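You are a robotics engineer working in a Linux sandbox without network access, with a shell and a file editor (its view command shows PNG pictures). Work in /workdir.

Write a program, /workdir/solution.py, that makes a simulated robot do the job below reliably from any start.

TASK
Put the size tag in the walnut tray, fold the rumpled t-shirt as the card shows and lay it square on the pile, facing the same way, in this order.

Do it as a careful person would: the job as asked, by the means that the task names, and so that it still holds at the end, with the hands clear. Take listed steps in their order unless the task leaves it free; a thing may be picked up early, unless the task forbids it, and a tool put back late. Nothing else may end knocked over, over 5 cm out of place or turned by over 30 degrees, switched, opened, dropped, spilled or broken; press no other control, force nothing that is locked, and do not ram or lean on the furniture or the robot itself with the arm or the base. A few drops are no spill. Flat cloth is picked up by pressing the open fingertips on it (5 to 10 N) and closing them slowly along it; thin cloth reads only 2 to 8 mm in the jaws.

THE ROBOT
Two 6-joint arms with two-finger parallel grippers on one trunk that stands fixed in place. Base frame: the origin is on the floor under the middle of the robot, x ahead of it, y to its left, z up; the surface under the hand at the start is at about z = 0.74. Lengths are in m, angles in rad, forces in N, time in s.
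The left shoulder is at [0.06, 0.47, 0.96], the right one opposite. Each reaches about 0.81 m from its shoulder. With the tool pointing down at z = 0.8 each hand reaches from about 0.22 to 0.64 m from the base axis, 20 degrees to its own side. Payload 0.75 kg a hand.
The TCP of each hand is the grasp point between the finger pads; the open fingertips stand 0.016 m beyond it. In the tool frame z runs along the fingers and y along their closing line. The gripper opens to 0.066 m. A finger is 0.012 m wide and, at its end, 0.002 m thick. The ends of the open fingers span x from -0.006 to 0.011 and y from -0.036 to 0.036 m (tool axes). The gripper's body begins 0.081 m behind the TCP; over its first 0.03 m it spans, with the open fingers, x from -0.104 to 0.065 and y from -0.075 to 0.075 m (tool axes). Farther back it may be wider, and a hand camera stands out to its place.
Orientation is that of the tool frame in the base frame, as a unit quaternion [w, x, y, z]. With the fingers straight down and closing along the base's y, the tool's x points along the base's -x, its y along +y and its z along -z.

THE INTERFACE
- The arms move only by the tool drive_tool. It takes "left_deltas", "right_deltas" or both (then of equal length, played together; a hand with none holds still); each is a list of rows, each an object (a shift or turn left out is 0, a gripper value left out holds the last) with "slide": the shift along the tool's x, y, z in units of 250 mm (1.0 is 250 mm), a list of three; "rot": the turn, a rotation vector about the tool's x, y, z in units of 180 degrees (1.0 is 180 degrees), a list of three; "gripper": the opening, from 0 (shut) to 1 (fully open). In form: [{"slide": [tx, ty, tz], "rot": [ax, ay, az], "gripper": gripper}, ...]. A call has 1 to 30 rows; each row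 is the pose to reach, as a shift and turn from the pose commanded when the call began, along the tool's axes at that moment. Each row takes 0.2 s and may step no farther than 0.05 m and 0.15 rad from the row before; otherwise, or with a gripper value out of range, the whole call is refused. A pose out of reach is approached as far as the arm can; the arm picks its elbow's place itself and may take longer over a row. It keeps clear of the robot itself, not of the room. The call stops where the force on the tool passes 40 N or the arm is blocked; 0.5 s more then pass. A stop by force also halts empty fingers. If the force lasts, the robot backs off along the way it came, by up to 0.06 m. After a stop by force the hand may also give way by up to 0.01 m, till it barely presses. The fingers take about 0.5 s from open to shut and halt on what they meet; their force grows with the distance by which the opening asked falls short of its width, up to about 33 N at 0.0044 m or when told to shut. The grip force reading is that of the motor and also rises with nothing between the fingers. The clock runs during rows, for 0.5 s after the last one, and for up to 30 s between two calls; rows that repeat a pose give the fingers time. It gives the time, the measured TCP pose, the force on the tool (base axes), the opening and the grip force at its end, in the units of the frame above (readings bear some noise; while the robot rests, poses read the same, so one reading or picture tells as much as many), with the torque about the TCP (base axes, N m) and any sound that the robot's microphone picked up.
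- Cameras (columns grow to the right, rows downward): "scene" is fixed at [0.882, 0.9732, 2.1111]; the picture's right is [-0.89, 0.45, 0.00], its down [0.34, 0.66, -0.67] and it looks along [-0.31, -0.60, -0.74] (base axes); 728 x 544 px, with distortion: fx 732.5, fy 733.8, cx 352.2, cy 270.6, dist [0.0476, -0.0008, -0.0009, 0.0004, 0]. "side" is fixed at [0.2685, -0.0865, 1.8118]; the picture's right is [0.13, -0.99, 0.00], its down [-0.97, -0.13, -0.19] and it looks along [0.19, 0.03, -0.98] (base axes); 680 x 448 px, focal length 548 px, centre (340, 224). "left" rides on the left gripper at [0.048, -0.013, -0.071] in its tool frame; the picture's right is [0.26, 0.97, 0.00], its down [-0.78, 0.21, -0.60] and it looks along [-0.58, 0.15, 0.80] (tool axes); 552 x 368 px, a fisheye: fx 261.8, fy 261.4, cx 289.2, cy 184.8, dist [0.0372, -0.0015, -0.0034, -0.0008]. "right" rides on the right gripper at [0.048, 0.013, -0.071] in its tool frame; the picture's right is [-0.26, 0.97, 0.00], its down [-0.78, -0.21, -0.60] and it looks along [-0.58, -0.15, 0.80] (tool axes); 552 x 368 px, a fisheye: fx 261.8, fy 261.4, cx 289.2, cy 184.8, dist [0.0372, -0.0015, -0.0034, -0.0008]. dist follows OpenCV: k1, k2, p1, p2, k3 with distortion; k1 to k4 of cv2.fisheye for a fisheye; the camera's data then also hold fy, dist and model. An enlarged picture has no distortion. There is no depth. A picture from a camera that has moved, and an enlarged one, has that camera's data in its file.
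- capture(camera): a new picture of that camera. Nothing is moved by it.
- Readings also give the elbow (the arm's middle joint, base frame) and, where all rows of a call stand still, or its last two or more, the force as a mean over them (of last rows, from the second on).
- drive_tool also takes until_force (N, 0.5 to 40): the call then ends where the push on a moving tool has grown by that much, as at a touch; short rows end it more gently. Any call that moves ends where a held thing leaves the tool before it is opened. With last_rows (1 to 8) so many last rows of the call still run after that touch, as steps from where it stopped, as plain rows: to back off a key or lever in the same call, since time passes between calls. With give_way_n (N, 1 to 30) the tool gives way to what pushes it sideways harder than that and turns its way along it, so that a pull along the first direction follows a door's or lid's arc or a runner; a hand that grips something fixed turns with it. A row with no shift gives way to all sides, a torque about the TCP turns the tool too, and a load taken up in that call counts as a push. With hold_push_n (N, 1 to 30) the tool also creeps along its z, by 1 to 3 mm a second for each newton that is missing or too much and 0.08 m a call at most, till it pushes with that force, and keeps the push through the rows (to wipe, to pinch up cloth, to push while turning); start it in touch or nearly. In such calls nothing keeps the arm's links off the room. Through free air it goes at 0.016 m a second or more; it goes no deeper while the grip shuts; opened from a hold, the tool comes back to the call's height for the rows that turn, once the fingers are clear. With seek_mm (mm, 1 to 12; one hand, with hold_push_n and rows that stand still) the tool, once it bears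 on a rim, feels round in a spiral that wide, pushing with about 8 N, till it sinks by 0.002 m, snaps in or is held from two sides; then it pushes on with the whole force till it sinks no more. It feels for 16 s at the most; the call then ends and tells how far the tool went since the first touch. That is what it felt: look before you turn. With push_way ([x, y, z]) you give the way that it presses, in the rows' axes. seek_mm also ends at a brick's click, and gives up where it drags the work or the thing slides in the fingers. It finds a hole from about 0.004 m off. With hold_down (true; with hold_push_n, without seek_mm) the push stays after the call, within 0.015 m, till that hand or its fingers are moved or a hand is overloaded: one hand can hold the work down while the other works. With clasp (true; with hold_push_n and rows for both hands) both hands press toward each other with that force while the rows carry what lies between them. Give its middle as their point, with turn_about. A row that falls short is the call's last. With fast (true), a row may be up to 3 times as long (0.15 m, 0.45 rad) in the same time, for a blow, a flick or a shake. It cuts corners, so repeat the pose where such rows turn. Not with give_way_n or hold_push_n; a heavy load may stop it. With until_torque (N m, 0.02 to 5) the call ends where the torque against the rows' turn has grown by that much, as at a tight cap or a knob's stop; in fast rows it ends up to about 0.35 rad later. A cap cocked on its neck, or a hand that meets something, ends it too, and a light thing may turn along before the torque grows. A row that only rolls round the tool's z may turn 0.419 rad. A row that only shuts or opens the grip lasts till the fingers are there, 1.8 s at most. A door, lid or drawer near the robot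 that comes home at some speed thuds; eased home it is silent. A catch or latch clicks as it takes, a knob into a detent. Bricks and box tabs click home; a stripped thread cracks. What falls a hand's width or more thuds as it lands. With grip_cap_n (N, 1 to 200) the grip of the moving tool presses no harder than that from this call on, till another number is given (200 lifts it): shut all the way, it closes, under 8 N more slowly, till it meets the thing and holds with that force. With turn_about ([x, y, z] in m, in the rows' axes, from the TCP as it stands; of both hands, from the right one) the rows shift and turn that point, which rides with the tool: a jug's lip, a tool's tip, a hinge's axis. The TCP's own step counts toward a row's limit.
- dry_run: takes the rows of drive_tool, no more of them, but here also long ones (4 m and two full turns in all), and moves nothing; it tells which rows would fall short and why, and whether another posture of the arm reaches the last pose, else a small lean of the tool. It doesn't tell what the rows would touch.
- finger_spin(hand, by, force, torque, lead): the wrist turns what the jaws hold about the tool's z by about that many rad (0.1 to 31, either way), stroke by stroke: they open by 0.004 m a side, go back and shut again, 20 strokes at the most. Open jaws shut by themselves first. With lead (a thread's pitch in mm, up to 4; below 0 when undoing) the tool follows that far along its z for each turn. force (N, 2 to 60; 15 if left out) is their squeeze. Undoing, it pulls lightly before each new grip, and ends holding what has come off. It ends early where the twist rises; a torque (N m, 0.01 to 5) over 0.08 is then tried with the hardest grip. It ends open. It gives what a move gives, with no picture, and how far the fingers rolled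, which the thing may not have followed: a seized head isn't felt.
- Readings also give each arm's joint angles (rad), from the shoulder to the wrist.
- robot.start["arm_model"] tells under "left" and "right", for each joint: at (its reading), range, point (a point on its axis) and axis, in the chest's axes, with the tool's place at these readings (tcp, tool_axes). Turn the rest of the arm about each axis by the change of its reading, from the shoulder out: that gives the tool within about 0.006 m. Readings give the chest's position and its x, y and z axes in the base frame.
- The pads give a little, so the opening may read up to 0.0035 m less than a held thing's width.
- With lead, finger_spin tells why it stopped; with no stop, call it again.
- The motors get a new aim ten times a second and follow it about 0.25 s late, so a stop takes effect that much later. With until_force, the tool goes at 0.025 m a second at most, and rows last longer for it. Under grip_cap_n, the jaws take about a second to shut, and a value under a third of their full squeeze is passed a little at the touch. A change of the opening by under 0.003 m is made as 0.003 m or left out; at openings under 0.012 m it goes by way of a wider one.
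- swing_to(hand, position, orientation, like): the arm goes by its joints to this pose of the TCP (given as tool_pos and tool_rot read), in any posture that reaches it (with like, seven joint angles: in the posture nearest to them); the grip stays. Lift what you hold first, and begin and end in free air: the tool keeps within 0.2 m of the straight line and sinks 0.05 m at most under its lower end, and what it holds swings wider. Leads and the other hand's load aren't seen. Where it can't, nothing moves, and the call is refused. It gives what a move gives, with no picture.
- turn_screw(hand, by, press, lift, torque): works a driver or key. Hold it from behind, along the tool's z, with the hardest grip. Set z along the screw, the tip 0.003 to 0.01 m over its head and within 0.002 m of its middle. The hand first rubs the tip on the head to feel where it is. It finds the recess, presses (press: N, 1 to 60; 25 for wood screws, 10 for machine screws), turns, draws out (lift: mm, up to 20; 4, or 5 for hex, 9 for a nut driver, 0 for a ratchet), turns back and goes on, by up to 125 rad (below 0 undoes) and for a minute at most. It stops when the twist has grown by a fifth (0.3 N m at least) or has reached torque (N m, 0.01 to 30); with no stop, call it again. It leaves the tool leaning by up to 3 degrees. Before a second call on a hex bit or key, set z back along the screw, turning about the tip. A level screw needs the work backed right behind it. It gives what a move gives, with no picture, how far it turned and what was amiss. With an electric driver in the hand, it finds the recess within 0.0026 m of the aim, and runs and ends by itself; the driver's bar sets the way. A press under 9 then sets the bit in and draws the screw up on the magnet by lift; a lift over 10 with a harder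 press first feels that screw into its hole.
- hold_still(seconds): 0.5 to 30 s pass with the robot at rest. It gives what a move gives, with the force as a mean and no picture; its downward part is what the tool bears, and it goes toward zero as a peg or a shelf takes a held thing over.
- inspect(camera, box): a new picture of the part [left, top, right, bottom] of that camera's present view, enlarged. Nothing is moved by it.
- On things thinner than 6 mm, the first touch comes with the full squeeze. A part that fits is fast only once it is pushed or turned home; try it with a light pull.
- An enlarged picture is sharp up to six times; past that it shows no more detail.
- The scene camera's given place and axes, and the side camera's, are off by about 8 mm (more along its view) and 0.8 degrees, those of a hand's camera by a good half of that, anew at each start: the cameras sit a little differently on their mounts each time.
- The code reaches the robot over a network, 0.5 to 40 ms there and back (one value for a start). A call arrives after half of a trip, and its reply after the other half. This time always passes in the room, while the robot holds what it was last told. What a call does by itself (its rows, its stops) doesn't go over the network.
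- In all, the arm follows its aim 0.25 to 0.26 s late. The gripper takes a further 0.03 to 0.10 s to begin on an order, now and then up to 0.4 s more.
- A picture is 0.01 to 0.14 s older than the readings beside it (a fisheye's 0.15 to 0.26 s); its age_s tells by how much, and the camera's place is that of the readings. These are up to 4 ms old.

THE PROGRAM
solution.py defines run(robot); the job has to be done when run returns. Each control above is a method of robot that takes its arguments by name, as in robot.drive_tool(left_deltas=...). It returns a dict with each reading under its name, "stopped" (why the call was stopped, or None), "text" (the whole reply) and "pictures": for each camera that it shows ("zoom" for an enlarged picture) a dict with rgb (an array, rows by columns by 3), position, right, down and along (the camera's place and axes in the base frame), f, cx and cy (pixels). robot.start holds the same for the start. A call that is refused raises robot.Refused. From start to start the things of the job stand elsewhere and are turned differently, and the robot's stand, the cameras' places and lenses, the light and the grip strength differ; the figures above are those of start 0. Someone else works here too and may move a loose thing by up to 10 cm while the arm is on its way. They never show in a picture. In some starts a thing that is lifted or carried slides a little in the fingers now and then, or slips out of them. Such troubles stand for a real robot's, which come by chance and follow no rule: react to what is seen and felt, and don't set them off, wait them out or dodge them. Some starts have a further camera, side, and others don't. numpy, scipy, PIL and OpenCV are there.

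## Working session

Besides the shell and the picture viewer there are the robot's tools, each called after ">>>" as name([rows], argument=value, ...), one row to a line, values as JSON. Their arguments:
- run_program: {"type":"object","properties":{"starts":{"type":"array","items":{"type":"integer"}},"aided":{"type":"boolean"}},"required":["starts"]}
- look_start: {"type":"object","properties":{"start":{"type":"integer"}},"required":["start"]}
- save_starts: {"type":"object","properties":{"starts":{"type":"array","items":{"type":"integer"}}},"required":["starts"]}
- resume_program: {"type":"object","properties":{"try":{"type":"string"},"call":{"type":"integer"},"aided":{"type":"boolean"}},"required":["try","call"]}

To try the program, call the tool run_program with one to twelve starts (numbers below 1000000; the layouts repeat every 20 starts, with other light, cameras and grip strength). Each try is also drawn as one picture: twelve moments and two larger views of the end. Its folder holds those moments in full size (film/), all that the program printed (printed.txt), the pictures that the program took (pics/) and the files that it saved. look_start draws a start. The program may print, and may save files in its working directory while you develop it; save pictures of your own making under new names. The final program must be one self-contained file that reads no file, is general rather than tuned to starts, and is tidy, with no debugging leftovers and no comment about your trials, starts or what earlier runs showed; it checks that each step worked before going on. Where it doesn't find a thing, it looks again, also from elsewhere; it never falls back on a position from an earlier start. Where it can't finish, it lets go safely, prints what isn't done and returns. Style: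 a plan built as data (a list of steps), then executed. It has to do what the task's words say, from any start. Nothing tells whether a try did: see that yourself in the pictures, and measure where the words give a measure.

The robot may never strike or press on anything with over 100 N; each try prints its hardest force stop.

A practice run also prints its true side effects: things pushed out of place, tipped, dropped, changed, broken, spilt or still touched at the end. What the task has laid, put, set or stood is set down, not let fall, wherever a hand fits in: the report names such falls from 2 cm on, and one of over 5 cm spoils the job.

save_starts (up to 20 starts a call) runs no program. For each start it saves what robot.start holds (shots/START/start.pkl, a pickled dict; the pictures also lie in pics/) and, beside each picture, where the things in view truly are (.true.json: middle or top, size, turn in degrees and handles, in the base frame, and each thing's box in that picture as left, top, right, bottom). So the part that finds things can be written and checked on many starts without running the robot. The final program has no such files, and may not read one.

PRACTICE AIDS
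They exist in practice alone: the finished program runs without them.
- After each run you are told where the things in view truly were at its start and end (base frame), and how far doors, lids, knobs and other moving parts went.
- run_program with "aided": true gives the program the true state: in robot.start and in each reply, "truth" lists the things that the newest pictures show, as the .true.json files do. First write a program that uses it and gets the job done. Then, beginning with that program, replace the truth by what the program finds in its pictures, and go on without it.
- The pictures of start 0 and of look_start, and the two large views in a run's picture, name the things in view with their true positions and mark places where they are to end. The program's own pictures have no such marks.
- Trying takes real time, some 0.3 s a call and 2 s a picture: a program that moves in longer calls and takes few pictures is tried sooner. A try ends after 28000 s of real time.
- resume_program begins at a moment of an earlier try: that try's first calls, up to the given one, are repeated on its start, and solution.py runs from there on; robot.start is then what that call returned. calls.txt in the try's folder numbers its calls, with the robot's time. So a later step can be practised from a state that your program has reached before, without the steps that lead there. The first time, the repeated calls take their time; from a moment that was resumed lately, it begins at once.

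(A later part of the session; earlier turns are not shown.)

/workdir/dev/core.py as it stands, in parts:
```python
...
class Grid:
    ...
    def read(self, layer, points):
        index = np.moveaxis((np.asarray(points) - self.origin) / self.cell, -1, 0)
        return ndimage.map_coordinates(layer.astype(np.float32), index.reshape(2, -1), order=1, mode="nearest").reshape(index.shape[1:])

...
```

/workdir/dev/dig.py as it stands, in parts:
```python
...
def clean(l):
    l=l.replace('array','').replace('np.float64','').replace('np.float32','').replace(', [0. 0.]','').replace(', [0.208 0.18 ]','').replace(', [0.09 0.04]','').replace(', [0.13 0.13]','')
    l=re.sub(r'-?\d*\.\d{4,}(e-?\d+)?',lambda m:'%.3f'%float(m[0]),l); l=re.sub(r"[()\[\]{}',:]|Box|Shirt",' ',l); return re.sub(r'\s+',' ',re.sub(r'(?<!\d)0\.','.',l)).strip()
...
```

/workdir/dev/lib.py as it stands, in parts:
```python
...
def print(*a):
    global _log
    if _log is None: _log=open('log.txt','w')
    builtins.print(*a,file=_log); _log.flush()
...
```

```bash
cd /workdir/dev; cat parts/40_body.py parts/50_cloth.py parts/55_scene.py
```

```text
# ---------------------------------------------------------------- moving


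class Body:
    """Moves both hands through true poses, clear of each other and of the room, and takes their pictures."""

    LEANS = np.mgrid[-22:23, -22:23].reshape(2, -1).T * 0.06
    LEANS = np.pad(LEANS[np.argsort(np.linalg.norm(LEANS, axis=1))], ((0, 0), (4, 0)))

    def __init__(self, robot):
        self.robot, self.state = robot, robot.start
        self.arms = {hand: Arm(hand) for hand in HANDS}
        self.asked = {hand: self.reading(hand) for hand in HANDS}
        self.grips = {hand: 1.0 for hand in HANDS}
        self.unsure = set()
        self.room = {"stand": (Box((-0.2, 0), 0, (0.77, 2)), 0.835), "table": (Box((0, 0), 0, (4, 4)), TABLE)}

    def reading(self, hand):
        return np.array(self.state[hand + "_tool_pos"], float), from_quaternion(self.state[hand + "_tool_rot"])

    def pose(self, hand):
        return self.arms[hand].true_pose(*self.reading(hand))

    def aim(self, hand):
        return self.arms[hand].true_pose(*self.asked[hand])

    def opening(self, hand):
        return self.state[hand + "_opening"]

    def view(self, hand):
        return View(hand, self.arms[hand], self.robot.capture(camera=hand)["pictures"][hand], *self.reading(hand))

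    def clear(self, poses, grip):
        middles, radii = hand_balls(poses, grip)
        gaps = [np.hypot(np.maximum(box.distance(middles[..., :2]), 0), np.maximum(middles[..., 2] - top, 0)) for box, top in self.room.values()]
        return (np.min(gaps, axis=0) > radii + 0.003).all(-1)

    def fits(self, hand, poses, grip):
        return self.arms[hand].reaches(poses) & self.clear(poses, grip)

    def eased(self, hand, pose, grip):
        """The pose with the least further lean that brings it within reach and clear of the room, or None."""
        for leans in np.split(self.LEANS, [1, 120, 600]):
            good = self.fits(hand, pose + leans, grip)
            if good.any():
                return pose + leans[good.argmax()]
        return None

    def move(self, ways, grip=None, step=0.045, rest=0):
        """Takes each hand through its poses, all in step. False if the robot stopped on the way."""
        width = max(self.grips[hand] for hand in ways) if grip is None else grip
        rows, last = [], {hand: self.aim(hand) for hand in ways}
        for goals in zip(*ways.values()):
            goals = dict(zip(ways, goals))
            rows += [self._settled(wanted, width) for wanted in self._between(last, goals, step)]
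            last = goals
        return self._drive(rows + rows[-1:] * rest, grip)

    def nudge(self, poses, step=0.007):
        """A short, slow move straight to these poses, for working in touch."""
        return self._drive(self._between({hand: self.aim(hand) for hand in poses}, poses, step), None)

    def arrive(self, hand, pose, grip=None):
        """Comes down onto a pose, making up for the arm's sag."""
        if not self.move({hand: [shifted(pose, 0.045 * UP), shifted(pose, 0.022 * UP)]}, grip):
            return False
        return self.nudge({hand: shifted(pose, self.aim(hand)[:3] - self.pose(hand)[:3])}, 0.008)

    def alone(self, hand, pose, grip):
        """Takes one hand to a pose while the other gets out of its way."""
        return self.move({h: [pose if h == hand else mirrored(h, *PARKED)] for h in HANDS}, grip, rest=1)

    def set_grip(self, hands, grip):
        return self._drive([{hand: self.aim(hand) for hand in hands}], grip)

    def let_go(self, hands, grip, wipe=None):
        """Opens, strokes pinched cloth flat by wipe, and draws back along the fingers."""
        self.set_grip(hands, grip)
        if wipe is not None:
            self.move({h: [shifted(self.aim(h), at(wipe, 0.003))] for h in hands}, step=0.02)
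        backs = {h: backed(self.aim(h), 0.03) for h in hands}
        self.move({h: [back, shifted(back, 0.08 * UP)] for h, back in backs.items()})

    def _settled(self, wanted, grip):
        """The wanted poses, leaning as far as reach, the room and the other hand make it needful."""
        poses = {hand: wanted[hand] if hand in wanted else self.aim(hand) for hand in HANDS}
        across = np.r_[np.zeros(4), unit(poses["right"][:2] - poses["left"][:2])]
        for lean in np.arange(0, 0.9, 0.06):
            poses.update({hand: self.eased(hand, pose + SIGN[hand] * lean * across, grip) for hand, pose in wanted.items()})
            if any(pose is None for pose in poses.values()):
                break
            if hands_gap(poses["left"], poses["right"], grip) > 0.008:
                return {hand: poses[hand] for hand in wanted}
        raise Failed("no room or reach for " + " and ".join(f"the {h} hand at {np.round(p[:3], 2)}" for h, p in wanted.items()))

    @staticmethod
    def _between(start, end, step):
        spans = {hand: end[hand] - start[hand] for hand in end}
        count = max(max(np.linalg.norm(s[:3]) / step, np.linalg.norm(s[3:]) / 0.13) for s in spans.values())
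        count = max(1, int(np.ceil(count)))
        return [{hand: start[hand] + i / count * span for hand, span in spans.items()} for i in range(1, count + 1)]

    def _drive(self, rows, grip):
        """Sends rows of true poses, split where a step would be too long for the robot."""
        path = [{hand: self.asked[hand] for hand in rows[0]}]
        for row in rows:
            start, end = path[-1], {hand: self.arms[hand].frame_to_ask(pose) for hand, pose in row.items()}
            hops = {hand: (end[hand][0] - pos, rotvec_of(rot.T @ end[hand][1])) for hand, (pos, rot) in start.items()}
            count = 1 + int(max(max(np.linalg.norm(d) / 0.0495, np.linalg.norm(r) / 0.149) for d, r in hops.values()))
            for part in np.arange(1, count + 1) / count:
                path.append({h: (start[h][0] + part * d, start[h][1] @ turn(part * r)) for h, (d, r) in hops.items()})
        return all(self._call(path[i : i + 30], grip) for i in range(1, len(path), 30))

    def _call(self, path, grip):
        calls = {}
        for hand in path[0]:
            pos, rot = self.asked[hand]
            frames = [row[hand] for row in path]
            deltas = [{"slide": (rot.T @ (p - pos) / 0.25).tolist(), "rot": (rotvec_of(rot.T @ r) / np.pi).tolist()} for p, r in frames]
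            calls[hand + "_deltas"] = deltas if grip is None else [dict(delta, gripper=float(grip)) for delta in deltas]
            self.grips[hand] = self.grips[hand] if grip is None else grip
        self.state = self.robot.drive_tool(**calls)
        astray = any(np.linalg.norm(self.reading(hand)[0] - pos) > 0.035 for hand, (pos, _) in path[-1].items())
        if self.state["stopped"] or astray:
            self.asked.update({hand: self.reading(hand) for hand in path[-1]})
            self.unsure.update(path[-1])
            return False
        self.asked.update(path[-1])
        return True

    def realign(self):
        """After a stop, makes the robot's commanded pose the one that is reckoned with here."""
        while self.unsure:
            hand = self.unsure.pop()
            pos, rot = self.asked[hand]
            quaternion = np.roll(Rotation.from_matrix(rot).as_quat(), 1)
            like = list(self.state[hand + "_joint angles"])
            with suppress(self.robot.Refused):
                self.state = self.robot.swing_to(hand=hand, position=pos.tolist(), orientation=quaternion.tolist(), like=like)


def mirrored(hand, x, y, z, yaw, lean, middle=0.0):
    """A pose given for the left hand, or its mirror image about y = middle for the right one."""
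    s = SIGN[hand]
    return pose_at((x, middle + s * y), z, s * yaw, lean * way(s * yaw))


PARKED = (0.36, 0.36, 1.0, -0.7, 0.0)
OVERHEAD = [(0.33, 0.16, 1.09, -1.65, -0.2), (0.45, 0.15, 1.09, -1.55, 0.2)]
SURVEY = [
    (0.28, 0.14, 1.03, -0.4, -0.15),
    (0.40, 0.15, 1.08, -0.9, 0.0),
    (0.52, 0.14, 1.02, -0.5, 0.45),
    (0.40, 0.17, 0.95, -1.2, 0.1),
    (0.46, 0.30, 1.03, -0.9, 0.0),
    (0.44, 0.44, 1.08, 0.0, -0.05),
    (0.33, 0.36, 0.96, 0.3, 0.0),
    (0.26, 0.44, 1.08, -0.1, -0.25),
    (0.30, 0.28, 1.10, -0.7, -0.35),
]


# ---------------------------------------------------------------- handling cloth


def level_poses(body, hand, xy, z, ridge, grip, turning=0.0):
    """Poses with both fingertips on a surface about xy, and how far each is from upright and from closing across ridge."""
    bearing = body.arms[hand].bearing(xy)
    yaw, lean = (a.ravel() for a in np.meshgrid(bearing + np.arange(-2.4, 2.41, 0.1), np.arange(-0.72, 0.9, 0.04)))
    poses = level(xy, z, yaw, lean)
    good = body.fits(hand, poses, grip) & body.arms[hand].reaches(shifted(poses, -0.012 * UP))
    cost = np.abs(wrap(yaw - ridge, np.pi)) + 0.5 * np.abs(lean) + 0.05 * np.abs(yaw - bearing)
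    cost += np.maximum(np.abs(yaw + turning - bearing) - 2.2, 0)
    return poses[good], cost[good]


def pinch_poses(body, spots, z, grip, turning=0.0):
    """The best poses for pinching at each hand's spot (place, heading of the ridge to be raised), or None."""
    options = {hand: level_poses(body, hand, xy, z, ridge, grip, turning) for hand, (xy, ridge) in spots.items()}
    if any(len(cost) == 0 for _, cost in options.values()):
        return None
    if len(spots) == 1:
        return {hand: poses[cost.argmin()] for hand, (poses, cost) in options.items()}
    (left, left_cost), (right, right_cost) = options["left"], options["right"]
    order = np.argsort(left_cost[:, None] ** 2 + right_cost**2, axis=None)[:60000]
    for chunk in np.array_split(order, 1 + len(order) // 1500):
        i, j = np.divmod(chunk, len(right))
        good = hands_gap(left[i], right[j], grip) > 0.016
        if good.any():
            return {"left": left[i[good.argmax()]], "right": right[j[good.argmax()]]}
    return None


def press_down(body, poses, grip, firm=0.0028):
    """Lowers the open fingertips from just above their poses until each hand bears on the surface."""
    body.move({h: [shifted(p, 0.04 * UP), shifted(p, 0.024 * UP), shifted(p, 0.008 * UP)] for h, p in poses.items()}, grip)
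    goals = {h: shifted(p, body.aim(h)[:3] - body.pose(h)[:3] - 0.002 * UP) for h, p in poses.items()}
    for _ in range(4):
        before = {h: body.pose(h)[2] - body.aim(h)[2] for h in goals}
        if not body.nudge(goals):
            return
        lag = {h: body.pose(h)[2] - body.aim(h)[2] - before[h] for h in goals}
        TRACE("press", {h: (body.pose(h)[:3] - poses[h][:3], round(float(lag[h]), 4), body.state[h + "_force"]) for h in goals})
        goals = {h: shifted(body.aim(h), -0.004 * UP) for h in goals if lag[h] < firm}
        if not goals:
            return


def pinch(body, spots, z=TABLE, grip=0.5, turning=0.0, least=0.0007):
    """Pinches the cloth at each hand's spot; a hand that gets less than least tries again, wider."""
    poses = pinch_poses(body, spots, z, grip, turning)
    if poses is None:
        raise Failed("the cloth lies out of reach")
    TRACE("poses", poses)
    body.move({h: [raised(p, z + 0.13)] for h, p in poses.items()}, grip)
    for attempt in range(3):
        press_down(body, poses, min(grip + 0.12 * attempt, 1.0), 0.0028 + 0.0006 * attempt)
        for _ in range(3):
            if body.set_grip(list(poses), 0.0) and all(body.opening(h) < 0.02 for h in poses):
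                break
        TRACE("pinch", body.state["clock"], {h: (body.opening(h), body.pose(h)[:3] - poses[h][:3]) for h in poses})
        poses = {h: p for h, p in poses.items() if body.opening(h) < least}
        if not poses or attempt == 2:
            break
        body.set_grip(list(poses), grip)
        body.nudge({h: shifted(body.aim(h), 0.03 * UP) for h in poses}, 0.02)
    if any(body.opening(hand) < 0.0007 for hand in spots):
        raise Failed("the fingers got no cloth")


def lay_course(length, room=1.0, drag=0.025, low=0.02):
    """Distances from the end and heights that lay hanging cloth out flat behind the hands."""
    course = [(0.95 * length + drag, length + 0.045), (0.86 * length + drag, length - 0.015), (0.66 * length + 0.7 * drag, 0.62 * length + 0.01)]
    course += [(0.29 * length, 0.19 * length + 0.012), (0.146 * length, low + 0.017), (0, low)]
    return [(-min(back, room), up) for back, up in course]


def drape(body, end, line, toward, course, z=TABLE, span=None, step=0.04):
    """Lifts the edge that both hands hold, turns it to the heading line (right hand to left) and takes it through a course."""
    taken, held = {h: body.aim(h) for h in HANDS}, {h: body.pose(h)[:2] for h in HANDS}
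    start, first = heading(held["left"] - held["right"]), (held["left"] + held["right"]) / 2
    turning, half = wrap(line - start), np.linalg.norm(held["left"] - held["right"]) / 2
    span = half + 0.0045 if span is None else span / 2
    top, height = (first + end + course[0][0] * toward) / 2, z + course[0][1] + 0.015 - TABLE
    lift, lay = {}, {}
    for hand, pose in taken.items():
        side = SIGN[hand]
        bearing = body.arms[hand].bearing(end + side * span * way(line))
        yaw = bearing + np.clip(pose[3] + turning - bearing, -2.3, 2.3)
        lift[hand] = [shifted(pose, 0.055 * UP)]
        for part, go, rise in ((0.0, 0.2, 0.55), (0.25, 0.6, 0.9), (1.0, 1.0, 1.0)):
            xy = first + go * (top - first) + side * (half + go * (span - half)) * way(start + part * turning)
            lift[hand].append(pose_at(xy, TABLE + rise * height, pose[3] + part * (yaw - pose[3]), (1 - go) * pose[4:]))
        lay[hand] = [pose_at(end + out * toward + side * span * way(line), z + up, yaw) for out, up in course]
    lifted = body.move({h: lift[h] + lay[h][:1] for h in HANDS}, step=0.04, rest=2)
    TRACE("lifted", lifted, [body.opening(h) for h in HANDS])
    if not lifted and body.pose("left")[2] < TABLE + 0.15:
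        body.move({h: [shifted(pose, 0.015 * UP)] for h, pose in taken.items()}, step=0.02)
        raise Failed("the cloth could not be lifted")
    passed = 0
    for _ in range(3):
        if body.move({h: lay[h][passed:] for h in HANDS}, step=step):
            break
        passed = sum(z + up > body.pose("left")[2] for _, up in course[:-1])
    TRACE("draped", passed == 0, [body.opening(h) for h in HANDS], {h: body.pose(h) - lay[h][-1] for h in HANDS})


# ---------------------------------------------------------------- keeping track


class Scene:
    """Where things were last seen, and the ways of looking again."""

    def __init__(self, body):
        self.body, self.eyes, self.surveys = body, None, 0
        self.edge = self.left_end = self.card = None
        self.tag = self.tray = self.pile = self.heap = self.shirt = None
        self.tag_set_down, self.homes = False, {}
        self.under_print, self.print_height = Box((-PILE_NECK, 0), 0), PILE_TOP

    def views(self, stations):
        """A picture from each of some poses, given by hand."""
        body, views = self.body, []
        for poses in stations:
            ways = {h: [poses.get(h, mirrored(h, *PARKED))] for h in HANDS}
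            if not body.move(ways, 1.0, rest=1):
                body.move(ways, 1.0, rest=1)
            body.realign()
            views += [body.view(hand) for hand in poses]
        TRACE("views", views)
        return views

    def both(self, rows, y=0.0):
        return self.views([{hand: mirrored(hand, *row, y) for hand in HANDS} for row in rows])

    def overhead(self, y):
        near = sum(self.body.aim(hand)[0] for hand in HANDS) < 0.8
        return self.both(OVERHEAD if near else OVERHEAD[::-1], y)

    def close_up(self, xy, z):
        """Two pictures of a place, as steeply as the nearer hand can take them."""
        hand = "left" if xy[1] > 0 else "right"
        bearing, stations = self.body.arms[hand].bearing(xy), []
        tilts = np.array(sorted(np.arange(-0.5, 0.9, 0.05), key=abs))[:, None]
        for yaw in bearing + np.sign(self.body.aim(hand)[3] - bearing + 1e-9) * vec(0.9, -0.7):
            places = xy - 0.25 * np.sin(tilts) * way(bearing) + 0.03 * way(yaw)
            poses = np.c_[places, z + 0.25 * np.cos(tilts), yaw + 0 * tilts, tilts * way(bearing) - 0.25 * way(yaw)]
            stations.append({hand: poses[self.body.fits(hand, poses, 1.0).argmax()]})
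        return self.views(stations)

    def chart(self, views, z, xy=None, radius=0.2):
        """The views laid on the plane at height z: about one place, or over all of the table."""
        grid = Grid((0.12, 0.95), (-0.72, 0.6), 0.003) if xy is None else Grid.around(xy, radius)
        return Chart(grid, views, self.eyes, z)

    def survey(self):
        """Calibrates the arms and finds all things; each time from a little elsewhere."""
        views = self.both(SURVEY, (0.0, -0.04, 0.04)[self.surveys % 3])
        self.surveys += 1
        self.eyes = {hand: Eye([view for view in views if view.hand == hand]) for hand in HANDS}
        calibrate(views, {hand: eye.field for hand, eye in self.eyes.items()})
        chart = self.chart(views, TABLE + 0.002)
        (self.edge, self.left_end), self.card = find_table(chart), find_card(chart)
        if self.card:
            for height in (0.05, 0.12, 0.19, 0.265):
                back = 0.56 * (height - 0.05)
                tier = Box(self.card.world(back / 2, 0), self.card.angle, (0.2 - back, max(self.card.size[1], 0.43)))
                self.body.room["card", height] = (tier, TABLE + height)
        self.put("pile", find_pile(self.chart(views, PILE_TOP - 0.017)), PILE_TOP)
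        self.put("tray", find_tray(self.chart(views, TRAY_RIM - 0.004)), TRAY_RIM)
        if self.pile and self.tray:
            heap = chart.grid.blobs(chart.footprint & (self.pile.distance(chart.grid.xy) > 0.015), 0.005)
            if heap:
                self.heap = chart.grid.outline(heap[0])
                self.body.room["heap"] = (Box(chart.grid.xy[heap[0]].mean(0), 0, (0.11, 0.11)), TABLE + 0.1)
            self.tag = self.tag_in(views)
        TRACE("survey", self.edge, self.left_end, self.card, self.pile, self.tray, self.tag)

    def put(self, name, box, top):
        setattr(self, name, box)
        if box:
            self.body.room[name] = (box, top)

    def support(self, xy):
        """The height of what a small thing at this place rests on."""
        return PILE_TOP if self.pile.distance(xy) < 0 else TRAY_FLOOR if self.tray.distance(xy) < 0 else TABLE

    def tag_in(self, views, xy=None, radius=0.12):
        if xy is None:
            chart = self.chart(views, PILE_TOP + TAG_HEIGHT)
            tag = find_tag(chart, self.pile.distance(chart.grid.xy) < 0)
            chart = self.chart(views, TABLE + TAG_HEIGHT)
            tag = tag or find_tag(chart, chart.grid.xy[..., 0] > self.edge)
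            return tag and self.tag_in(views, tag.middle, 0.04)
        chart = self.chart(views, self.support(xy) + TAG_HEIGHT, xy, radius + 0.07)
        tag = find_tag(chart, np.linalg.norm(chart.grid.xy - xy, axis=2) < radius)
        return self.tag_in(views, tag.middle, 0.03) if tag and radius > 0.05 else tag

    def see_tag(self, views=None):
        """Looks for the tag where it should be, and then everywhere."""
        tag = self.tag_in(views or self.close_up(self.tag.middle, self.support(self.tag.middle)), self.tag.middle)
        if tag is None:
            views = self.both(SURVEY)
            self.see_tray(views)
            tag = self.tag_in(views)
        if tag is None:
            raise Failed("the size tag is not to be seen")
        self.tag = tag
        TRACE("see", "tag", tag)

    def see_tray(self, views=None):
        """Looks for the tray where it should be, and then everywhere."""
        views = views or self.close_up(self.tray.middle, TRAY_RIM)
        tray = find_tray(self.chart(views, TRAY_RIM - 0.004, self.tray.middle, 0.25))
        tray = tray or find_tray(self.chart(self.both(SURVEY), TRAY_RIM - 0.004))
        if tray is None:
            raise Failed("the tray is not to be seen")
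        self.put("tray", Box(tray.middle, self.tray.angle + wrap(tray.angle - self.tray.angle, np.pi / 2), TRAY_SIZE), TRAY_RIM)
        TRACE("see", "tray", self.tray)

    def on_pile(self, views, z, margin):
        """The shirt that lies uppermost on the pile or within a margin of it, or None."""
        chart = self.chart(views, z, self.pile.middle, 0.16 + margin)
        gaps = self.pile.distance(chart.grid.xy)
        blobs = chart.grid.blobs(chart.grid.opened(chart.cloth & (gaps < margin), 0.002), 0.015)
        return Shirt(chart, max(blobs, key=lambda blob: (blob & (gaps < 0)).sum())) if blobs else None

    def see_pile(self, views=None):
        """Finds the pile by the print on top of it: where it should be, and then farther off."""
        for margin in (0.06, 0.14):
            top = self.on_pile(views or self.close_up(self.pile.middle, self.print_height), self.print_height, margin)
            if top and top.frame and abs(wrap(top.frame.angle - self.pile.angle, np.pi)) < 0.8:
                pile = Box(top.frame.world(*self.under_print.middle), top.frame.angle + self.under_print.angle, PILE_SIZE)
                TRACE("see", "pile", pile, round(top.match, 2))
                return self.put("pile", pile, self.print_height)
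            views = self.both(SURVEY) if margin < 0.1 else None
        raise Failed("the pile is not to be seen")

    def see_shirt(self, y):
        """Finds the largest piece of cloth beside the pile, and gives the views."""
        for shift in (0.0, -0.08, 0.08):
            views = self.overhead(y + shift)
            chart = Chart(Grid((0.14, 0.82), (y - 0.42, y + 0.42)), views, self.eyes, TABLE + 0.005)
            beside = self.pile.distance(chart.grid.xy) > 0.012
            blobs = chart.grid.blobs(chart.grid.opened(chart.cloth & beside, 0.002), 0.012)
            if blobs:
                self.shirt = Shirt(chart, blobs[0])
                TRACE("see", "shirt", self.shirt)
                return views
        raise Failed("the shirt is not to be seen")

    def middle(self):
        """The y about which the shirt is spread."""
        return float(np.clip(self.homes.get("pile", self.pile).rim()[:, 1].max() + 0.22, 0.0, 0.06))

    def farthest(self, y):
        """How far ahead cloth can be laid about this y."""
        if self.card is None:
            return 0.69
        foot = self.card.world(-0.1, vec(-0.5, 0.5) * max(self.card.size[1], 0.43))
        return min(0.69, np.interp([y - 0.15, y + 0.15], foot[:, 1], foot[:, 0]).min() - 0.02)
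```

```bash
cd /workdir/dev; python3 dig.py 027 pile 164 165 | tail -n 12 | cut -c1-1200; cat dig.py; cat vz.py; cat exp027.py | head -80
```

```text
027_start164 
 pile@362 push right .318 -.117 3.9 3 .397 -.318 .684 4 .561 -.334 .440 pushed -.015 .026 .003 .019 .017 .035 -2.8 7.9 7.3 pile .361 -.340 15.0 .94 v19_pile T .366 -.334 .771 -77.0 .358 -.302 .75 -89.0 FAIL 
 pile@387 push right .361 -.340 15.0 4 .564 -.425 .261 1 .556 -.342 -.064 <STOPPED drive_tool 400.0 stopped in row 8 (right hand): the force on the tool passed its limit at 47 N (the readings are> <STOPPED drive_tool 402.1 stopped in row 8 (right hand): the force on the tool passed its limit at 40 N (the readings are> <STOPPED drive_tool 404.2 stopped in row 8 (right hand): the force on the tool passed its limit at 51 N (the readings are> pushed -.201 .082 -.003 .111 -.055 .019 -.7 -1.2 -1.7 pile .380 -.335 22.4 .94 v20_pile T .378 -.329 .772 -71.0 .355 -.295 .747 -84.0 tilt 1 FAIL 
 pile@413 push right .380 -.335 22.4 0 .557 -.314 -.085 <STOPPED drive_tool 420.8 stopped in row 7 (right hand): the force on the tool passed its limit at 46 N (the readings are> <STOPPED drive_tool 422.9 stopped in row 8 (right hand): the force on the tool passed its limit at 43 N (the readings are> <STOPPED drive_tool 425.0 stopped in row 7 (right hand): the force on the tool passed its limit at 52 N (the readings are> pushed -.154 -.047 -.002 .444 -.355 .037 .0 .7 1.2 pile .444 -.321 18.8 .94 v21_pile T .439 -.311 .772 -74.0 tilt 2 .354 -.294 .741 -90.0 tilt 3 FAIL 
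 pile@433 push right .444 -.321 18.8 4 .510 -.346 .254 0 .559 -.338 .055 <STOPPED drive_tool 440.5 stopped in row 2 (right hand): the force on the tool passed its limit at 46 N (the readings are> <STOPPED drive_tool 441.7 stopped in row 4 (right hand): the force on the tool passed its limit at 40 N (the readings are> <STOPPED drive_tool 443.3 stopped in row 5 (right hand): the force on the tool passed its limit at 40 N (the readings are> pushed -.086 .029 .007 .103 .021 .043 -1.1 -.4 5.8 pile .462 -.318 19.3 .95 v22_pile T .457 -.308 .771 -73.0 .373 -.293 .75 -89.0 FAIL 
 pile@451 push right .462 -.318 19.3 0 .559 -.298 .057 3 .559 -.342 -.085 <STOPPED drive_tool 457.1 stopped in row 2 (right hand): the force on the tool passed its limit at 59 N (the readings are> <STOPPED drive_tool 458.2 stopped in row 4 (right hand): the force on the tool passed its limit at 40 N (the readings are> <STOPPED drive_tool 459.6 stopped in row 4 (right hand): the force on the tool passed its limit at 40 N (the readings are> pushed -.119 -.059 .005 .352 -.265 .031 .1 .4 5.6 pile .467 -.314 19.8 .95 v23_pile T .462 -.304 .771 -72.0 .378 -.289 .75 -88.0 FAIL
027_start165 
 pile@356 push left .407 -.107 -14.0 3 .399 -.146 -.133 3 .417 -.434 -.173 pushed .003 .004 .003 .005 -.004 .005 -5.3 9.1 2.7 pile .400 -.142 -9.4 .96 v17_pile T .403 -.144 .771 -101.0 .415 -.156 .75 -101.0 FAIL 
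 pile@375 push right .400 -.142 -9.4 4 .471 -.212 -.059 3 .448 -.432 -.323 pushed -.004 .001 -.008 .007 -.006 -.016 3.3 7.6 -3.7 pile .474 -.209 -1.4 .96 v18_pile T .477 -.21 .771 -93.0 .484 -.214 .75 -93.0 FAIL 
 pile@394 push right .474 -.209 -1.4 3 .448 -.432 -.323 pushed .006 .012 .008 .029 .026 .005 8.7 7.1 11.0 pile .449 -.427 -19.3 .96 v19_pile T .453 -.421 .771 -110.0 .473 -.358 .75 -101.0 OK
import sys,re
def clean(l):
    l=l.replace('array','').replace('np.float64','').replace('np.float32','').replace(', [0. 0.]','').replace(', [0.208 0.18 ]','').replace(', [0.09 0.04]','').replace(', [0.13 0.13]','')
    l=re.sub(r'-?\d*\.\d{4,}(e-?\d+)?',lambda m:'%.3f'%float(m[0]),l); l=re.sub(r"[()\[\]{}',:]|Box|Shirt",' ',l); return re.sub(r'\s+',' ',re.sub(r'(?<!\d)0\.','.',l)).strip()
def digest(r,steps):
    out=[]; st=None
    for l in open(f'/workdir/runs/{r}/log.txt'):
        if l.startswith('step'): st=l.split()[1]
        if steps and st not in steps: continue
        if l.startswith('step'): out.append(f'\n {st}@{float(l.split()[2]):.0f}')
        elif l.startswith('result'): out.append('OK' if 'True' in l else 'FAIL')
        elif l.startswith('pinch'): out.append('p'+'/'.join(str(round(float(v)*1000,1)) for v in re.findall(r"': \(([\d.]+),",l)))
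        elif l.startswith('draped'): out.append('d'+('' if 'True' in l else '!')+'/'.join(str(round(float(v)*1000,1)) for v in re.search(r'\[(.*?)\]',l)[1].split(',')))
        elif l.startswith('see'):
            a,t=l.split('| truth')
            if 'own' in t: t='top '+re.search(r'top ([\d.]+)',t)[1]
            out.append(clean(a[4:]+'T '+t.replace('yaw','').replace('tilt 0','')))
        elif l.startswith('tag score'): out.append('s'+l.split()[-1])
        elif l.startswith(('  note','  STOP')): out.append('<'+l.strip()[:120]+'>')
        elif l.startswith('push '): out.append(clean(l.split('goal')[0]))
        elif l.startswith(('press','poses','corners','real')): pass
        else: out.append(clean(l))
    print(r,' '.join(out))
if __name__=='__main__':
    for k in sys.argv[3:]: digest(f'{sys.argv[1]}_start{k}',[] if sys.argv[2]=='all' else sys.argv[2].split(','))
from va import *
from sh2 import montage
ims=[];lab=[]
for a in sys.argv[4:]:
    k,*names=a.split(':')
    for n in names:
        f=f'/workdir/runs/{sys.argv[1]}_start{k}/z_{n}.pkl'
        if not os.path.exists(f): continue
        Z,T=pickle.load(open(f,'rb')); im=cv2.imdecode(Z['rgb'],1); s=int(sys.argv[3]); H,W=im.shape[:2]; c=0.12
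        im=cv2.resize(im[int(c*H):int((1-c)*H),int(c*W):int((1-c)*W)],(s,s),interpolation=cv2.INTER_AREA); ims.append(np.uint8(255*(im/255/max(np.percentile(im,98)/255,0.5)).clip(0,1)**0.8)); lab.append(k+' '+n)
montage(ims,int(sys.argv[2]),'/workdir/v/a.png',lab)
import sys; sys.path.insert(0,'/workdir/dev')
import numpy as np, core as C
from core import *
from bench import bench, S, log
from exp025 import zoom
def setup(k):
    oldsq=C.lies_square
    def sq(scene):
        ok=oldsq(scene); scene.overhead(scene.pile.middle[1]); scene.views([{}]); zoom('laid',scene.pile.middle); return ok
    def park(scene): C.park(scene); scene.views([{'right':pose_at((0.33,-0.1),1.05,0.3)}]); zoom('end',scene.pile.middle)
    C.PLAN[:]=[s._replace(check=sq) if s.key=='lay' else s._replace(action=park) if s.key=='park' else s for s in C.PLAN]
def run(robot): bench(robot,setup)
```

View /workdir/runs/027_start165/film.png

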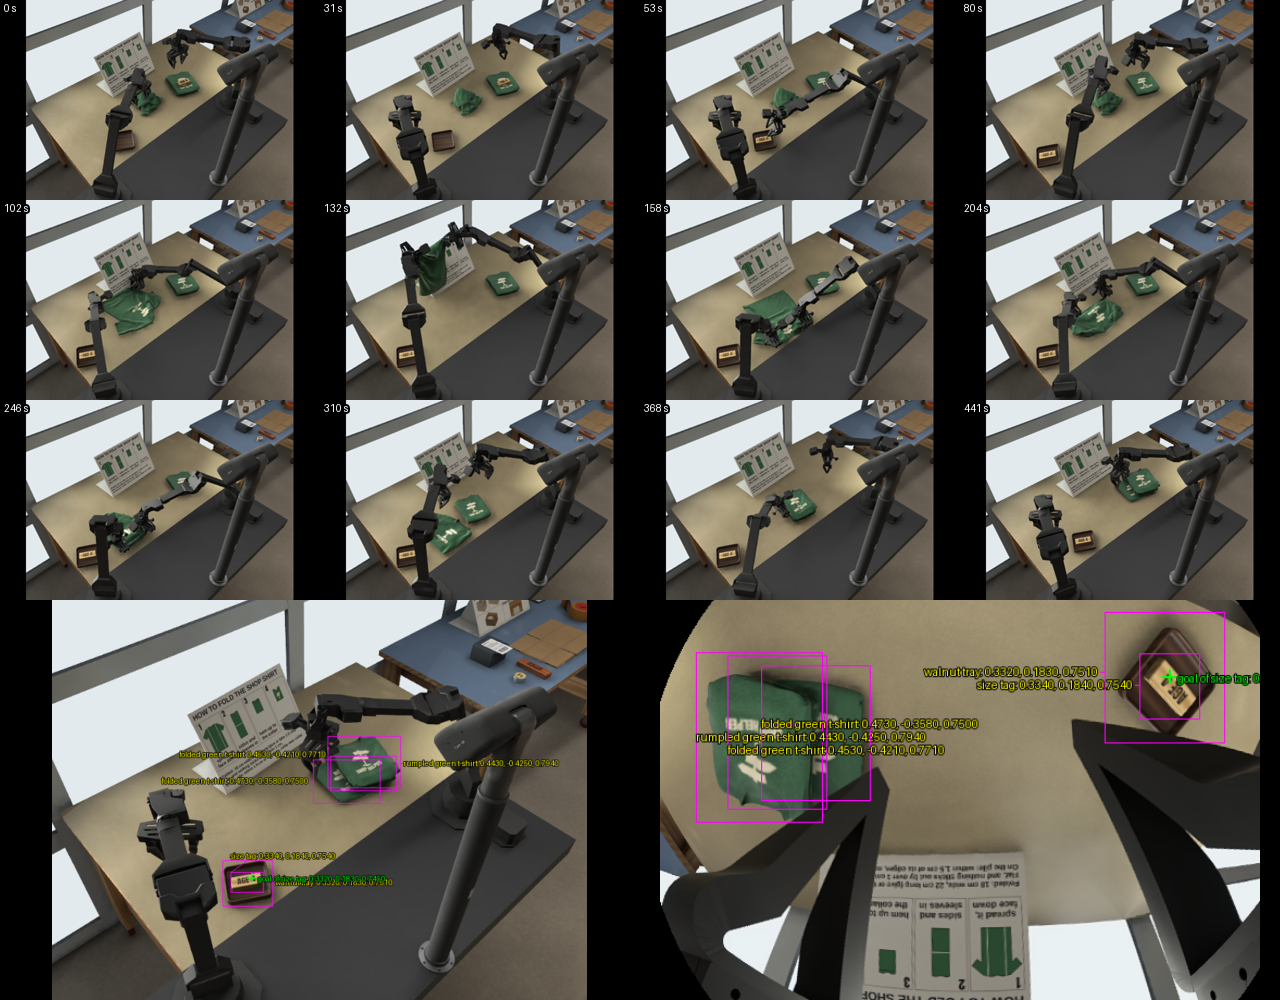

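```bash
cd /workdir/dev; cat > pushstat.py <<'E'
import re,glob,sys,numpy as np
from dig import clean
rows=[]
for r in sys.argv[1:]:
  for d in sorted(glob.glob(f'/workdir/runs/{r}_start*')):
    try: L=open(d+'/log.txt').read().split('\n')
    except: continue
    st=None; cur=None; last=None
    for l in L:
        if l.startswith('step'): st=l.split()[1]
        if l.startswith('see pile'):
            t=[float(v) for v in re.findall(r'-?\d*\.\d+|-?\d+',clean(l.split('| truth')[1].replace('yaw','').split('own')[0]).replace('tilt','T'))]
            tt=clean(l.split('| truth')[1]); tt=re.sub(r'tilt \d+','',tt.replace('yaw',''))
            t=[float(v) for v in re.findall(r'-?\d*\.\d+|-?\d+',tt)]
            s=[float(v) for v in re.findall(r'-?\d*\.\d+|-?\d+',clean(l.split('| truth')[0]))]
            if cur and len(t)>=8 and last is not None:
                sh=np.array(t[4:6])-t[:2]-(np.array(last[4:6])-last[:2])
                print(d[14:].replace('_start',' '),st,cur['h'][0],'f',cur['f'],'len %.2f'%np.hypot(cur['e'][0]-cur['s'][0],cur['e'][1]-cur['s'][1]),'spin %4.0f'%(np.degrees(cur['e'][2])-cur['s'][2]),'err %4.0f %4.0f %4.0f'%((s[0]-cur['e'][0])*1e3,(s[1]-cur['e'][1])*1e3,s[2]-np.degrees(cur['e'][2])),'shear %3.0f %3.0f'%tuple(sh*1e3),'dz',cur.get('dz'),'stops',cur['n'])
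            cur=None; last=t if len(t)>=8 else None
        if l.startswith('push '):
            c=clean(l.split('goal')[0]).split(); v=[float(x) for x in c[2:]]
            cur=dict(h=c[1],s=v[:3],f=int(v[3]),e=v[4:7],n=0)
        if l.startswith('pushed') and cur: cur['dz']=round(float(clean(l).split()[3])*1000)
        if l.startswith('  STOP') and cur: cur['n']+=1
E
python3 pushstat.py 026 027 | sort -k6,6n -k3,3 | cut -c1-130
```

```text
026 140 fetch r f 1 len 0.31 spin  -30 err   -1    3    3 shear   3 -10 dz -8 stops 0
026 142 fetch r f 1 len 0.22 spin  -44 err   -7    4    2 shear   5 -13 dz -6 stops 0
026 144 fetch r f 1 len 0.11 spin  -25 err   -3    5    5 shear  -1 -21 dz 0 stops 0
026 145 fetch r f 2 len 0.04 spin    0 err   18  198   18 shear  -1  -8 dz -13 stops 0
026 142 pile r f 2 len 0.06 spin    3 err    7    3   -2 shear  -1   0 dz 1 stops 0
026 142 fetch r f 3 len 0.04 spin    0 err    1   -1    0 shear   0  -1 dz -11 stops 0
026 145 fetch l f 3 len 0.21 spin   -6 err   37  205    7 shear   0   0 dz -1 stops 0
026 145 fetch l f 3 len 0.21 spin  -18 err   55  187   17 shear   0   0 dz -3 stops 0
026 140 pile r f 3 len 0.20 spin   24 err   -7  -12   -5 shear   1   4 dz -12 stops 0
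026 142 pile r f 3 len 0.19 spin   36 err   56   18   -3 shear  -3  12 dz -13 stops 0
026 145 pile l f 3 len 0.22 spin   -0 err  -32   71  -21 shear   0   0 dz -2 stops 0
026 140 fetch r f 4 len 0.04 spin   -2 err   -1   12    3 shear  -3   2 dz -9 stops 0
026 140 fetch r f 4 len 0.04 spin   -2 err   -8   -7    2 shear   2  -5 dz -4 stops 0
026 144 fetch r f 4 len 0.04 spin   -2 err    0    2    1 shear  -6  -1 dz -2 stops 0
026 140 pile r f 4 len 0.07 spin    4 err   10   -2    2 shear  -2   5 dz -11 stops 0
026 144 pile r f 4 len 0.28 spin   -4 err   -5    6    6 shear  -1   0 dz -12 stops 0
026 144 fetch r f 5 len 0.22 spin    4 err  -29  -11   12 shear   1  15 dz -9 stops 0
026 145 fetch r f 5 len 0.10 spin    2 err  -24   10   10 shear  -1  -5 dz -10 stops 0Traceback (most recent call last):
  File "/workdir/dev/pushstat.py", line 23, in <module>
    if l.startswith('pushed') and cur: cur['dz']=round(float(clean(l).split()[3])*1000)
                                                       ~~~~~^^^^^^^^^^^^^^^^^^^^^
ValueError: could not convert string to float: '-.'
```

```bash
cd /workdir/dev; grep -h "^press" /workdir/runs/027_start160/log.txt | head -5 | cut -c1-400; cat parts/10_geometry.py
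```

```text
press {'left': (array([ 0.0015, -0.0015,  0.0005]), 0.0025, [0.6, 0.2, 7.0]), 'right': (array([0.0035, 0.0035, 0.003 ]), 0.005, [-0.3, -0.8, 10.0])}
press {'left': (array([ 0.0019, -0.0015,  0.0004]), 0.0039, [-2.4, 5.3, 21.3])}
press {'left': (array([ 0.0025, -0.001 ,  0.0013]), 0.0033, [-0.9, 1.3, 10.5]), 'right': (array([0.002 , 0.0023, 0.0028]), 0.0048, [0.8, 0.2, 13.4])}
press {'left': (array([ 0.0011, -0.0017,  0.0015]), 0.0035, [2.2, -1.7, 11.6]), 'right': (array([0.0022, 0.0017, 0.003 ]), 0.005, [1.2, 0.1, 11.9])}
press {'left': (array([ 0.0006, -0.0024,  0.0026]), 0.0046, [5.9, -6.0, 10.8]), 'right': (array([0.0033, 0.0035, 0.0076]), 0.0096, [-1.3, -3.9, 10.0])}
"""Puts the size tag in the tray, folds the t-shirt as the card shows and lays it on the pile.

The arms first calibrate themselves from their hand cameras. Every later step looks at the table
from above, acts on what it sees and checks the result.
"""
from collections import Counter, namedtuple
from contextlib import suppress
from itertools import combinations, product

import cv2
import numpy as np
from scipy import ndimage
from scipy.optimize import least_squares, minimize
from scipy.spatial.transform import Rotation

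HANDS = ("left", "right")
SIGN = {"left": 1, "right": -1}
TABLE = 0.74
PILE_TOP, PILE_SIZE, PILE_NECK = TABLE + 0.042, (0.208, 0.18), 0.1
PACKET_TOP = PILE_TOP + 0.02
TRAY_FLOOR, TRAY_RIM, TRAY_SIZE = TABLE + 0.005, TABLE + 0.022, (0.13, 0.13)
TAG_HEIGHT, TAG_SIZE = 0.018, (0.09, 0.04)
TAG_ZONES = (0.058, 0.022), (0.082, 0.032), TAG_SIZE, (0.106, 0.056)  # its lettering, the bare margin, its brim and what lies around it
UP = np.array([0.0, 0.0, 1.0])


class Failed(Exception):
    """A step can't be finished."""


# ---------------------------------------------------------------- geometry


def vec(*values):
    return np.array(values, float)


def unit(v):
    return np.asarray(v, float) / (np.linalg.norm(v, axis=-1, keepdims=True) + 1e-12)


def at(xy, z):
    return vec(xy[0], xy[1], z)


def heading(v):
    return float(np.arctan2(v[1], v[0]))


def way(angle):
    return vec(np.cos(angle), np.sin(angle))


def wrap(angle, period=2 * np.pi):
    return (angle + period / 2) % period - period / 2


def turn(rotvec):
    """The rotation matrix of a rotation vector, or one for each row."""
    rotvec = np.asarray(rotvec, float)
    return cv2.Rodrigues(rotvec)[0] if rotvec.ndim == 1 else Rotation.from_rotvec(rotvec).as_matrix()


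def rotvec_of(rot):
    return Rotation.from_matrix(rot).as_rotvec()


def from_quaternion(q):
    return Rotation.from_quat(np.roll(q, -1)).as_matrix()


def pose_at(xy, z, yaw, lean=(0.0, 0.0)):
    """A tool pose as six numbers: place, the heading of the hand's front, and the fingers' lean from straight down."""
    return vec(xy[0], xy[1], z, yaw, lean[0], lean[1])


def frame_of(pose):
    lean = turn(pose[..., [5, 4, 3]] * [1, -1, 0])
    return pose[..., :3], lean @ turn(pose[..., 3:4] * UP) @ np.diag([-1.0, 1.0, -1.0])


def pose_of(pos, rot):
    lean = unit(rot[:2, 2]) * np.arccos(np.clip(-rot[2, 2], -1, 1))
    return pose_at(pos, pos[2], heading(-turn([-lean[1], lean[0], 0]) @ rot[:, 0]), lean)


def level(xy, z, yaw, lean):
    """Poses with both fingertips at height z about xy, the fingers leaning towards the hand's front."""
    yaw, lean = np.broadcast_arrays(yaw, lean)
    ahead = np.c_[np.cos(yaw), np.sin(yaw)]
    height = z + 0.016 * np.cos(lean) + 0.006 * np.abs(np.sin(lean))
    return np.c_[xy - 0.016 * np.sin(lean)[:, None] * ahead, height, yaw, lean[:, None] * ahead]


def shifted(pose, by):
    return pose + np.r_[by, np.zeros(6 - len(by))]


def raised(pose, z):
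    return np.r_[pose[:2], z, pose[3:]]


def backed(pose, by):
    """A pose drawn back along its fingers."""
    return shifted(pose, -by * frame_of(pose)[1][:, 2])


def hand_balls(poses, grip):
    """Balls that cover a hand but for its fingertips: their middles at each pose, and their radii."""
    half = 0.033 * grip
    balls = [(0, k * (half + 0.006), -0.035, 0.018) for k in (1, -1)]
    balls += [(0, k * max(half + 0.017, 0.03), -0.082, 0.026) for k in (1, -1)] + [(0, k * 0.06, -0.096, 0.021) for k in (1, -1)]
    balls += [(0, 0, -0.08, 0.033), (0, 0, -0.125, 0.04), (0, 0, -0.2, 0.042), (0.048, 0, -0.078, 0.02), (-0.083, 0, -0.107, 0.032)]
    pos, rot = frame_of(poses)
    return pos[..., None, :] + np.array(balls)[:, :3] @ np.swapaxes(rot, -1, -2), np.array(balls)[:, 3]


def hands_gap(left, right, grip):
    (a, radii), (b, _) = hand_balls(left, grip), hand_balls(right, grip)
    return (np.linalg.norm(a[..., :, None, :] - b[..., None, :, :], axis=-1) - radii - radii[:, None]).min((-1, -2))


class Arm:
    """One arm's kinematics, with the errors of its joint readings and of its camera's mount."""

    UPPER, FORE, HAND = 0.30594, 0.3, 0.2

    def __init__(self, hand):
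        self.shoulder = vec(0.06, 0.47 * SIGN[hand], 0.96)
        self.errors = np.zeros(12)

    def bearing(self, pos):
        return heading(pos[:2] - self.shoulder[:2])

    def forward(self, q):
        waist = turn(UP * q[0])
        upper = waist @ turn([0, q[1], 0])
        fore = upper @ turn([0, q[2], 0])
        rot = fore @ turn(UP * q[3]) @ turn([0, q[4], 0]) @ turn(UP * q[5])
        return self.shoulder + self.UPPER * upper[:, 2] + self.FORE * fore[:, 2] + self.HAND * rot[:, 2], rot

    def inverse(self, pos, rot):
        x, y, z = (pos - self.HAND * rot[..., 2] - self.shoulder).T
        span = np.minimum(np.sqrt(x * x + y * y + z * z), self.UPPER + self.FORE - 1e-6)
        inner = np.arccos((span**2 + self.UPPER**2 - self.FORE**2) / (2 * span * self.UPPER))
        bend = np.arccos((span**2 - self.UPPER**2 - self.FORE**2) / (2 * self.UPPER * self.FORE))
        waist, upper = np.arctan2(y, x), np.arctan2(np.hypot(x, y), z) - inner
        m = (turn(np.multiply.outer(-upper - bend, (0, 1, 0))) @ turn(np.multiply.outer(-waist, UP)) @ rot).T
        pitch = np.arccos(np.clip(m[2, 2], -1, 1))
        return np.array([waist, upper, bend, np.arctan2(m[2, 1], m[2, 0]), pitch, np.arctan2(m[1, 2], -m[0, 2])]).T

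    def true_pose(self, pos, rot):
        pose = pose_of(*self.forward(self.inverse(pos, rot) + self.errors[:6]))
        pose[3] = self.bearing(pose) + wrap(pose[3] - self.bearing(pose))
        return pose

    def frame_to_ask(self, pose):
        return self.forward(self.inverse(*frame_of(pose)) - self.errors[:6])

    def reaches(self, poses):
        q = (self.inverse(*frame_of(poses)) - self.errors[:6]).T
        return (q[1] < 1.375) & (q[2] > 0.34) & (abs(q[3]) < 2.0) & (0.25 < q[4]) & (q[4] < 2.12) & (abs(q[5]) < 2.9)

    def camera(self, view, errors=None):
        """The true place and axes (as rows) of the hand camera that took a view."""
        errors = self.errors if errors is None else errors
        pos, rot = self.forward(view.joints + errors[:6])
        return pos + rot @ (view.mount_place + errors[9:]), view.mount_axes @ (rot @ turn(errors[6:9])).T
```

```bash
cd /workdir/dev; sed -i "s/round(float(clean(l).split()\[3\])\*1000)/round(float(re.search(r'\\\\[(.*?)\\\\]',l)[1].replace(',',' ').split()[2])*1000)/" pushstat.py; sed -i "s/v=\[float(x) for x in c\[2:\]\]/v=[float(x+'0' if x.endswith('.') else x) for x in c[2:]]/" pushstat.py; python3 pushstat.py 027 | sort -k6,6n -k3,3 | cut -c1-130
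python3 - <<'E'
import re,glob,numpy as np
# contact heights on the table (first press with lag)
rows=[]
for d in sorted(glob.glob('/workdir/runs/02[67]_start*')):
    st=None; o=[]
    for l in open(d+'/log.txt'):
        if l.startswith('step'): st=l.split()[1]
        if l.startswith('press') and st=='spread':
            for h,z,lag in re.findall(r"'(\w+)': \(array\(\[[^,]+,[^,]+,([^\]]+)\]\), (-?[\d.]+)",l):
                if float(lag)>=0.0028: o.append(h[0]+'%.0f'%(float(z)*1e3))
    print(d[14:],' '.join(o[:14]))
E
```

```text
027 170 fetch r f 0 len 0.06 spin  -14 err    9   -5    0 shear -18  -7 dz -5 stops 0
027 160 pile r f 0 len 0.04 spin    1 err   10    8    2 shear -11  -6 dz 3 stops 0
027 164 pile r f 0 len 0.10 spin  -16 err  -92  -16   17 shear   0   0 dz 5 stops 3
027 164 pile r f 0 len 0.18 spin  -27 err -113   -7   24 shear -62 -17 dz -2 stops 3
027 160 fetch r f 1 len 0.29 spin  -48 err   -4   12    4 shear   1 -15 dz 2 stops 0
027 162 fetch r f 1 len 0.22 spin  -46 err   -7   12    4 shear   2 -19 dz 2 stops 0
027 164 fetch r f 1 len 0.07 spin  -11 err    1   10    4 shear   1  -5 dz 2 stops 0
027 165 fetch r f 1 len 0.30 spin  -11 err    2    9    3 shear  -2  -8 dz 2 stops 0
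027 170 fetch r f 1 len 0.07 spin  -11 err    1    6    4 shear   0  -8 dz -4 stops 0
027 171 fetch r f 1 len 0.16 spin    2 err    0    5    1 shear  -1 -13 dz 3 stops 0
027 172 fetch r f 1 len 0.18 spin  -34 err   -3    7    2 shear  -2 -22 dz 2 stops 0
027 176 fetch r f 1 len 0.41 spin  -21 err   10    4    1 shear  -3 -15 dz 1 stops 0
027 178 fetch r f 1 len 0.27 spin   -6 err    0    5    3 shear   0  -9 dz 0 stops 1
027 179 fetch r f 1 len 0.20 spin  -35 err   -8   14    5 shear  -1 -18 dz 3 stops 0
027 165 fetch r f 2 len 0.07 spin   11 err  -24    4    1 shear   2  -6 dz -6 stops 0
027 178 fetch r f 2 len 0.10 spin   16 err  -23    2    3 shear   0  -5 dz -6 stops 0
027 162 fetch r f 3 len 0.04 spin   -0 err    0   -1    0 shear   1   0 dz -2 stops 0
027 164 fetch r f 3 len 0.04 spin   -6 err    3   -8   -0 shear  -1  -8 dz -2 stops 0
027 160 pile r f 3 len 0.32 spin   38 err   -5   -6   -1 shear   2  13 dz -4 stops 0
027 162 pile r f 3 len 0.20 spin   33 err    6   18    2 shear  -1  25 dz 11 stops 0
027 164 pile r f 3 len 0.22 spin   35 err  -36  -22  -24 shear -29  35 dz 3 stops 0
027 165 pile l f 3 len 0.04 spin    6 err    1    4   -2 shear   2  -0 dz 3 stops 0
027 165 pile r f 3 len 0.22 spin  -17 err    1    5   -1 shear  13  67 dz 8 stops 0
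027 170 pile l f 3 len 0.10 spin   -0 err    2    4   -2 shear   0  -1 dz -14 stops 0
027 171 pile r f 3 len 0.23 spin   -2 err   -2   -9   -2 shear   3  10 dz -5 stops 0
027 172 pile r f 3 len 0.14 spin   18 err   -1   17   -0 shear   4  20 dz 5 stops 0
027 176 pile l f 3 len 0.07 spin   11 err    0    0   -3 shear   1  -0 dz -4 stops 0
027 176 pile r f 3 len 0.35 spin   11 err    0    5   -2 shear   2   7 dz -5 stops 0
027 178 pile r f 3 len 0.07 spin  -11 err   -5   -3   -1 shear   2  14 dz -4 stops 0
027 179 pile r f 3 len 0.16 spin    0 err   -3    5   -0 shear   3   8 dz 4 stops 0
027 164 fetch r f 4 len 0.04 spin   -0 err  -32   23    0 shear   0   0 dz 60 stops 0
027 179 fetch r f 4 len 0.04 spin   -2 err   10    2    4 shear -11  -1 dz 2 stops 0
027 164 pile r f 4 len 0.07 spin   -4 err  -48   28    5 shear   1  -2 dz 7 stops 3
027 164 pile r f 4 len 0.22 spin   -0 err -184   90    7 shear -15   2 dz -3 stops 3
027 165 pile r f 4 len 0.10 spin    6 err    3    3    2 shear  -5   8 dz -8 stops 0
027 170 pile r f 4 len 0.22 spin   -6 err   14   16   13 shear   2   5 dz -13 stops 0
027 172 pile r f 4 len 0.10 spin    6 err    0    5    1 shear  -3  -1 dz -8 stops 0
027 178 pile r f 4 len 0.26 spin   -3 err   -7   -7    2 shear  -3   2 dz -12 stops 0
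027 179 pile r f 4 len 0.21 spin   11 err    6    0    2 shear   0   4 dz -4 stops 0
027 160 fetch r f 5 len 0.07 spin   -0 err   -1  -16    6 shear   0  -3 dz -9 stops 0
027 164 fetch r f 5 len 0.04 spin   -1 err   -9   -7    2 shear   6   2 dz -6 stops 0
027 164 fetch r f 5 len 0.27 spin   -8 err  -34  -43   30 shear   5  10 dz -8 stops 0
027 170 fetch r f 5 len 0.29 spin   -7 err  -39  -48   32 shear   4  10 dz -15 stops 0
027 171 fetch r f 5 len 0.10 spin   -2 err  -16  -10    9 shear  -0  -1 dz -4 stops 0
027 172 fetch r f 5 len 0.07 spin    0 err   -5  -11    6 shear  -1   0 dz -9 stops 0
027 179 fetch r f 5 len 0.19 spin   -4 err  -21  -40   22 shear   2   9 dz -7 stops 0
026_start140 r2 l0
026_start142 l3 r2
026_start144 l5 r2
026_start145 l3 r2
026_start148 l2 r2
026_start149 l2 r2
026_start150 l2 r2
026_start151 l2 r1
026_start156 l4 r4
026_start157 l4 r4 l6 r3 l5 r3 l4 r5 l2 r4 l4 r2 l3 r2
026_start158 l4 r3
026_start159 l2 r4
027_start160 r3 l0 l1 r3
027_start162 l2 r1 l3 r2 l2 r3
027_start164 l2 r0 l3 r1
027_start165 l3 r3 l4 r1 l3 r-0
027_start168 l2 r3 l1 r4 l4 r5 l6 r7 r7 l1 r5 l1 r4 l1
027_start170 l2 r3 l2 r2 l2 r2 r1 l0 l1 r0
027_start171 l3 r2 l2 r3
027_start172 l3 r4 l2 r1
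027_start176 l4 r4 l4 r1
027_start177 l2 r4 l3 r3 l3 r3 l3 r3 l6 r5 l2 r3 l3 r3
027_start178 l2 r5 l3 r3 l2 r5 l3 r3 l2 r3
027_start179 l1 r3 l3 r1
```

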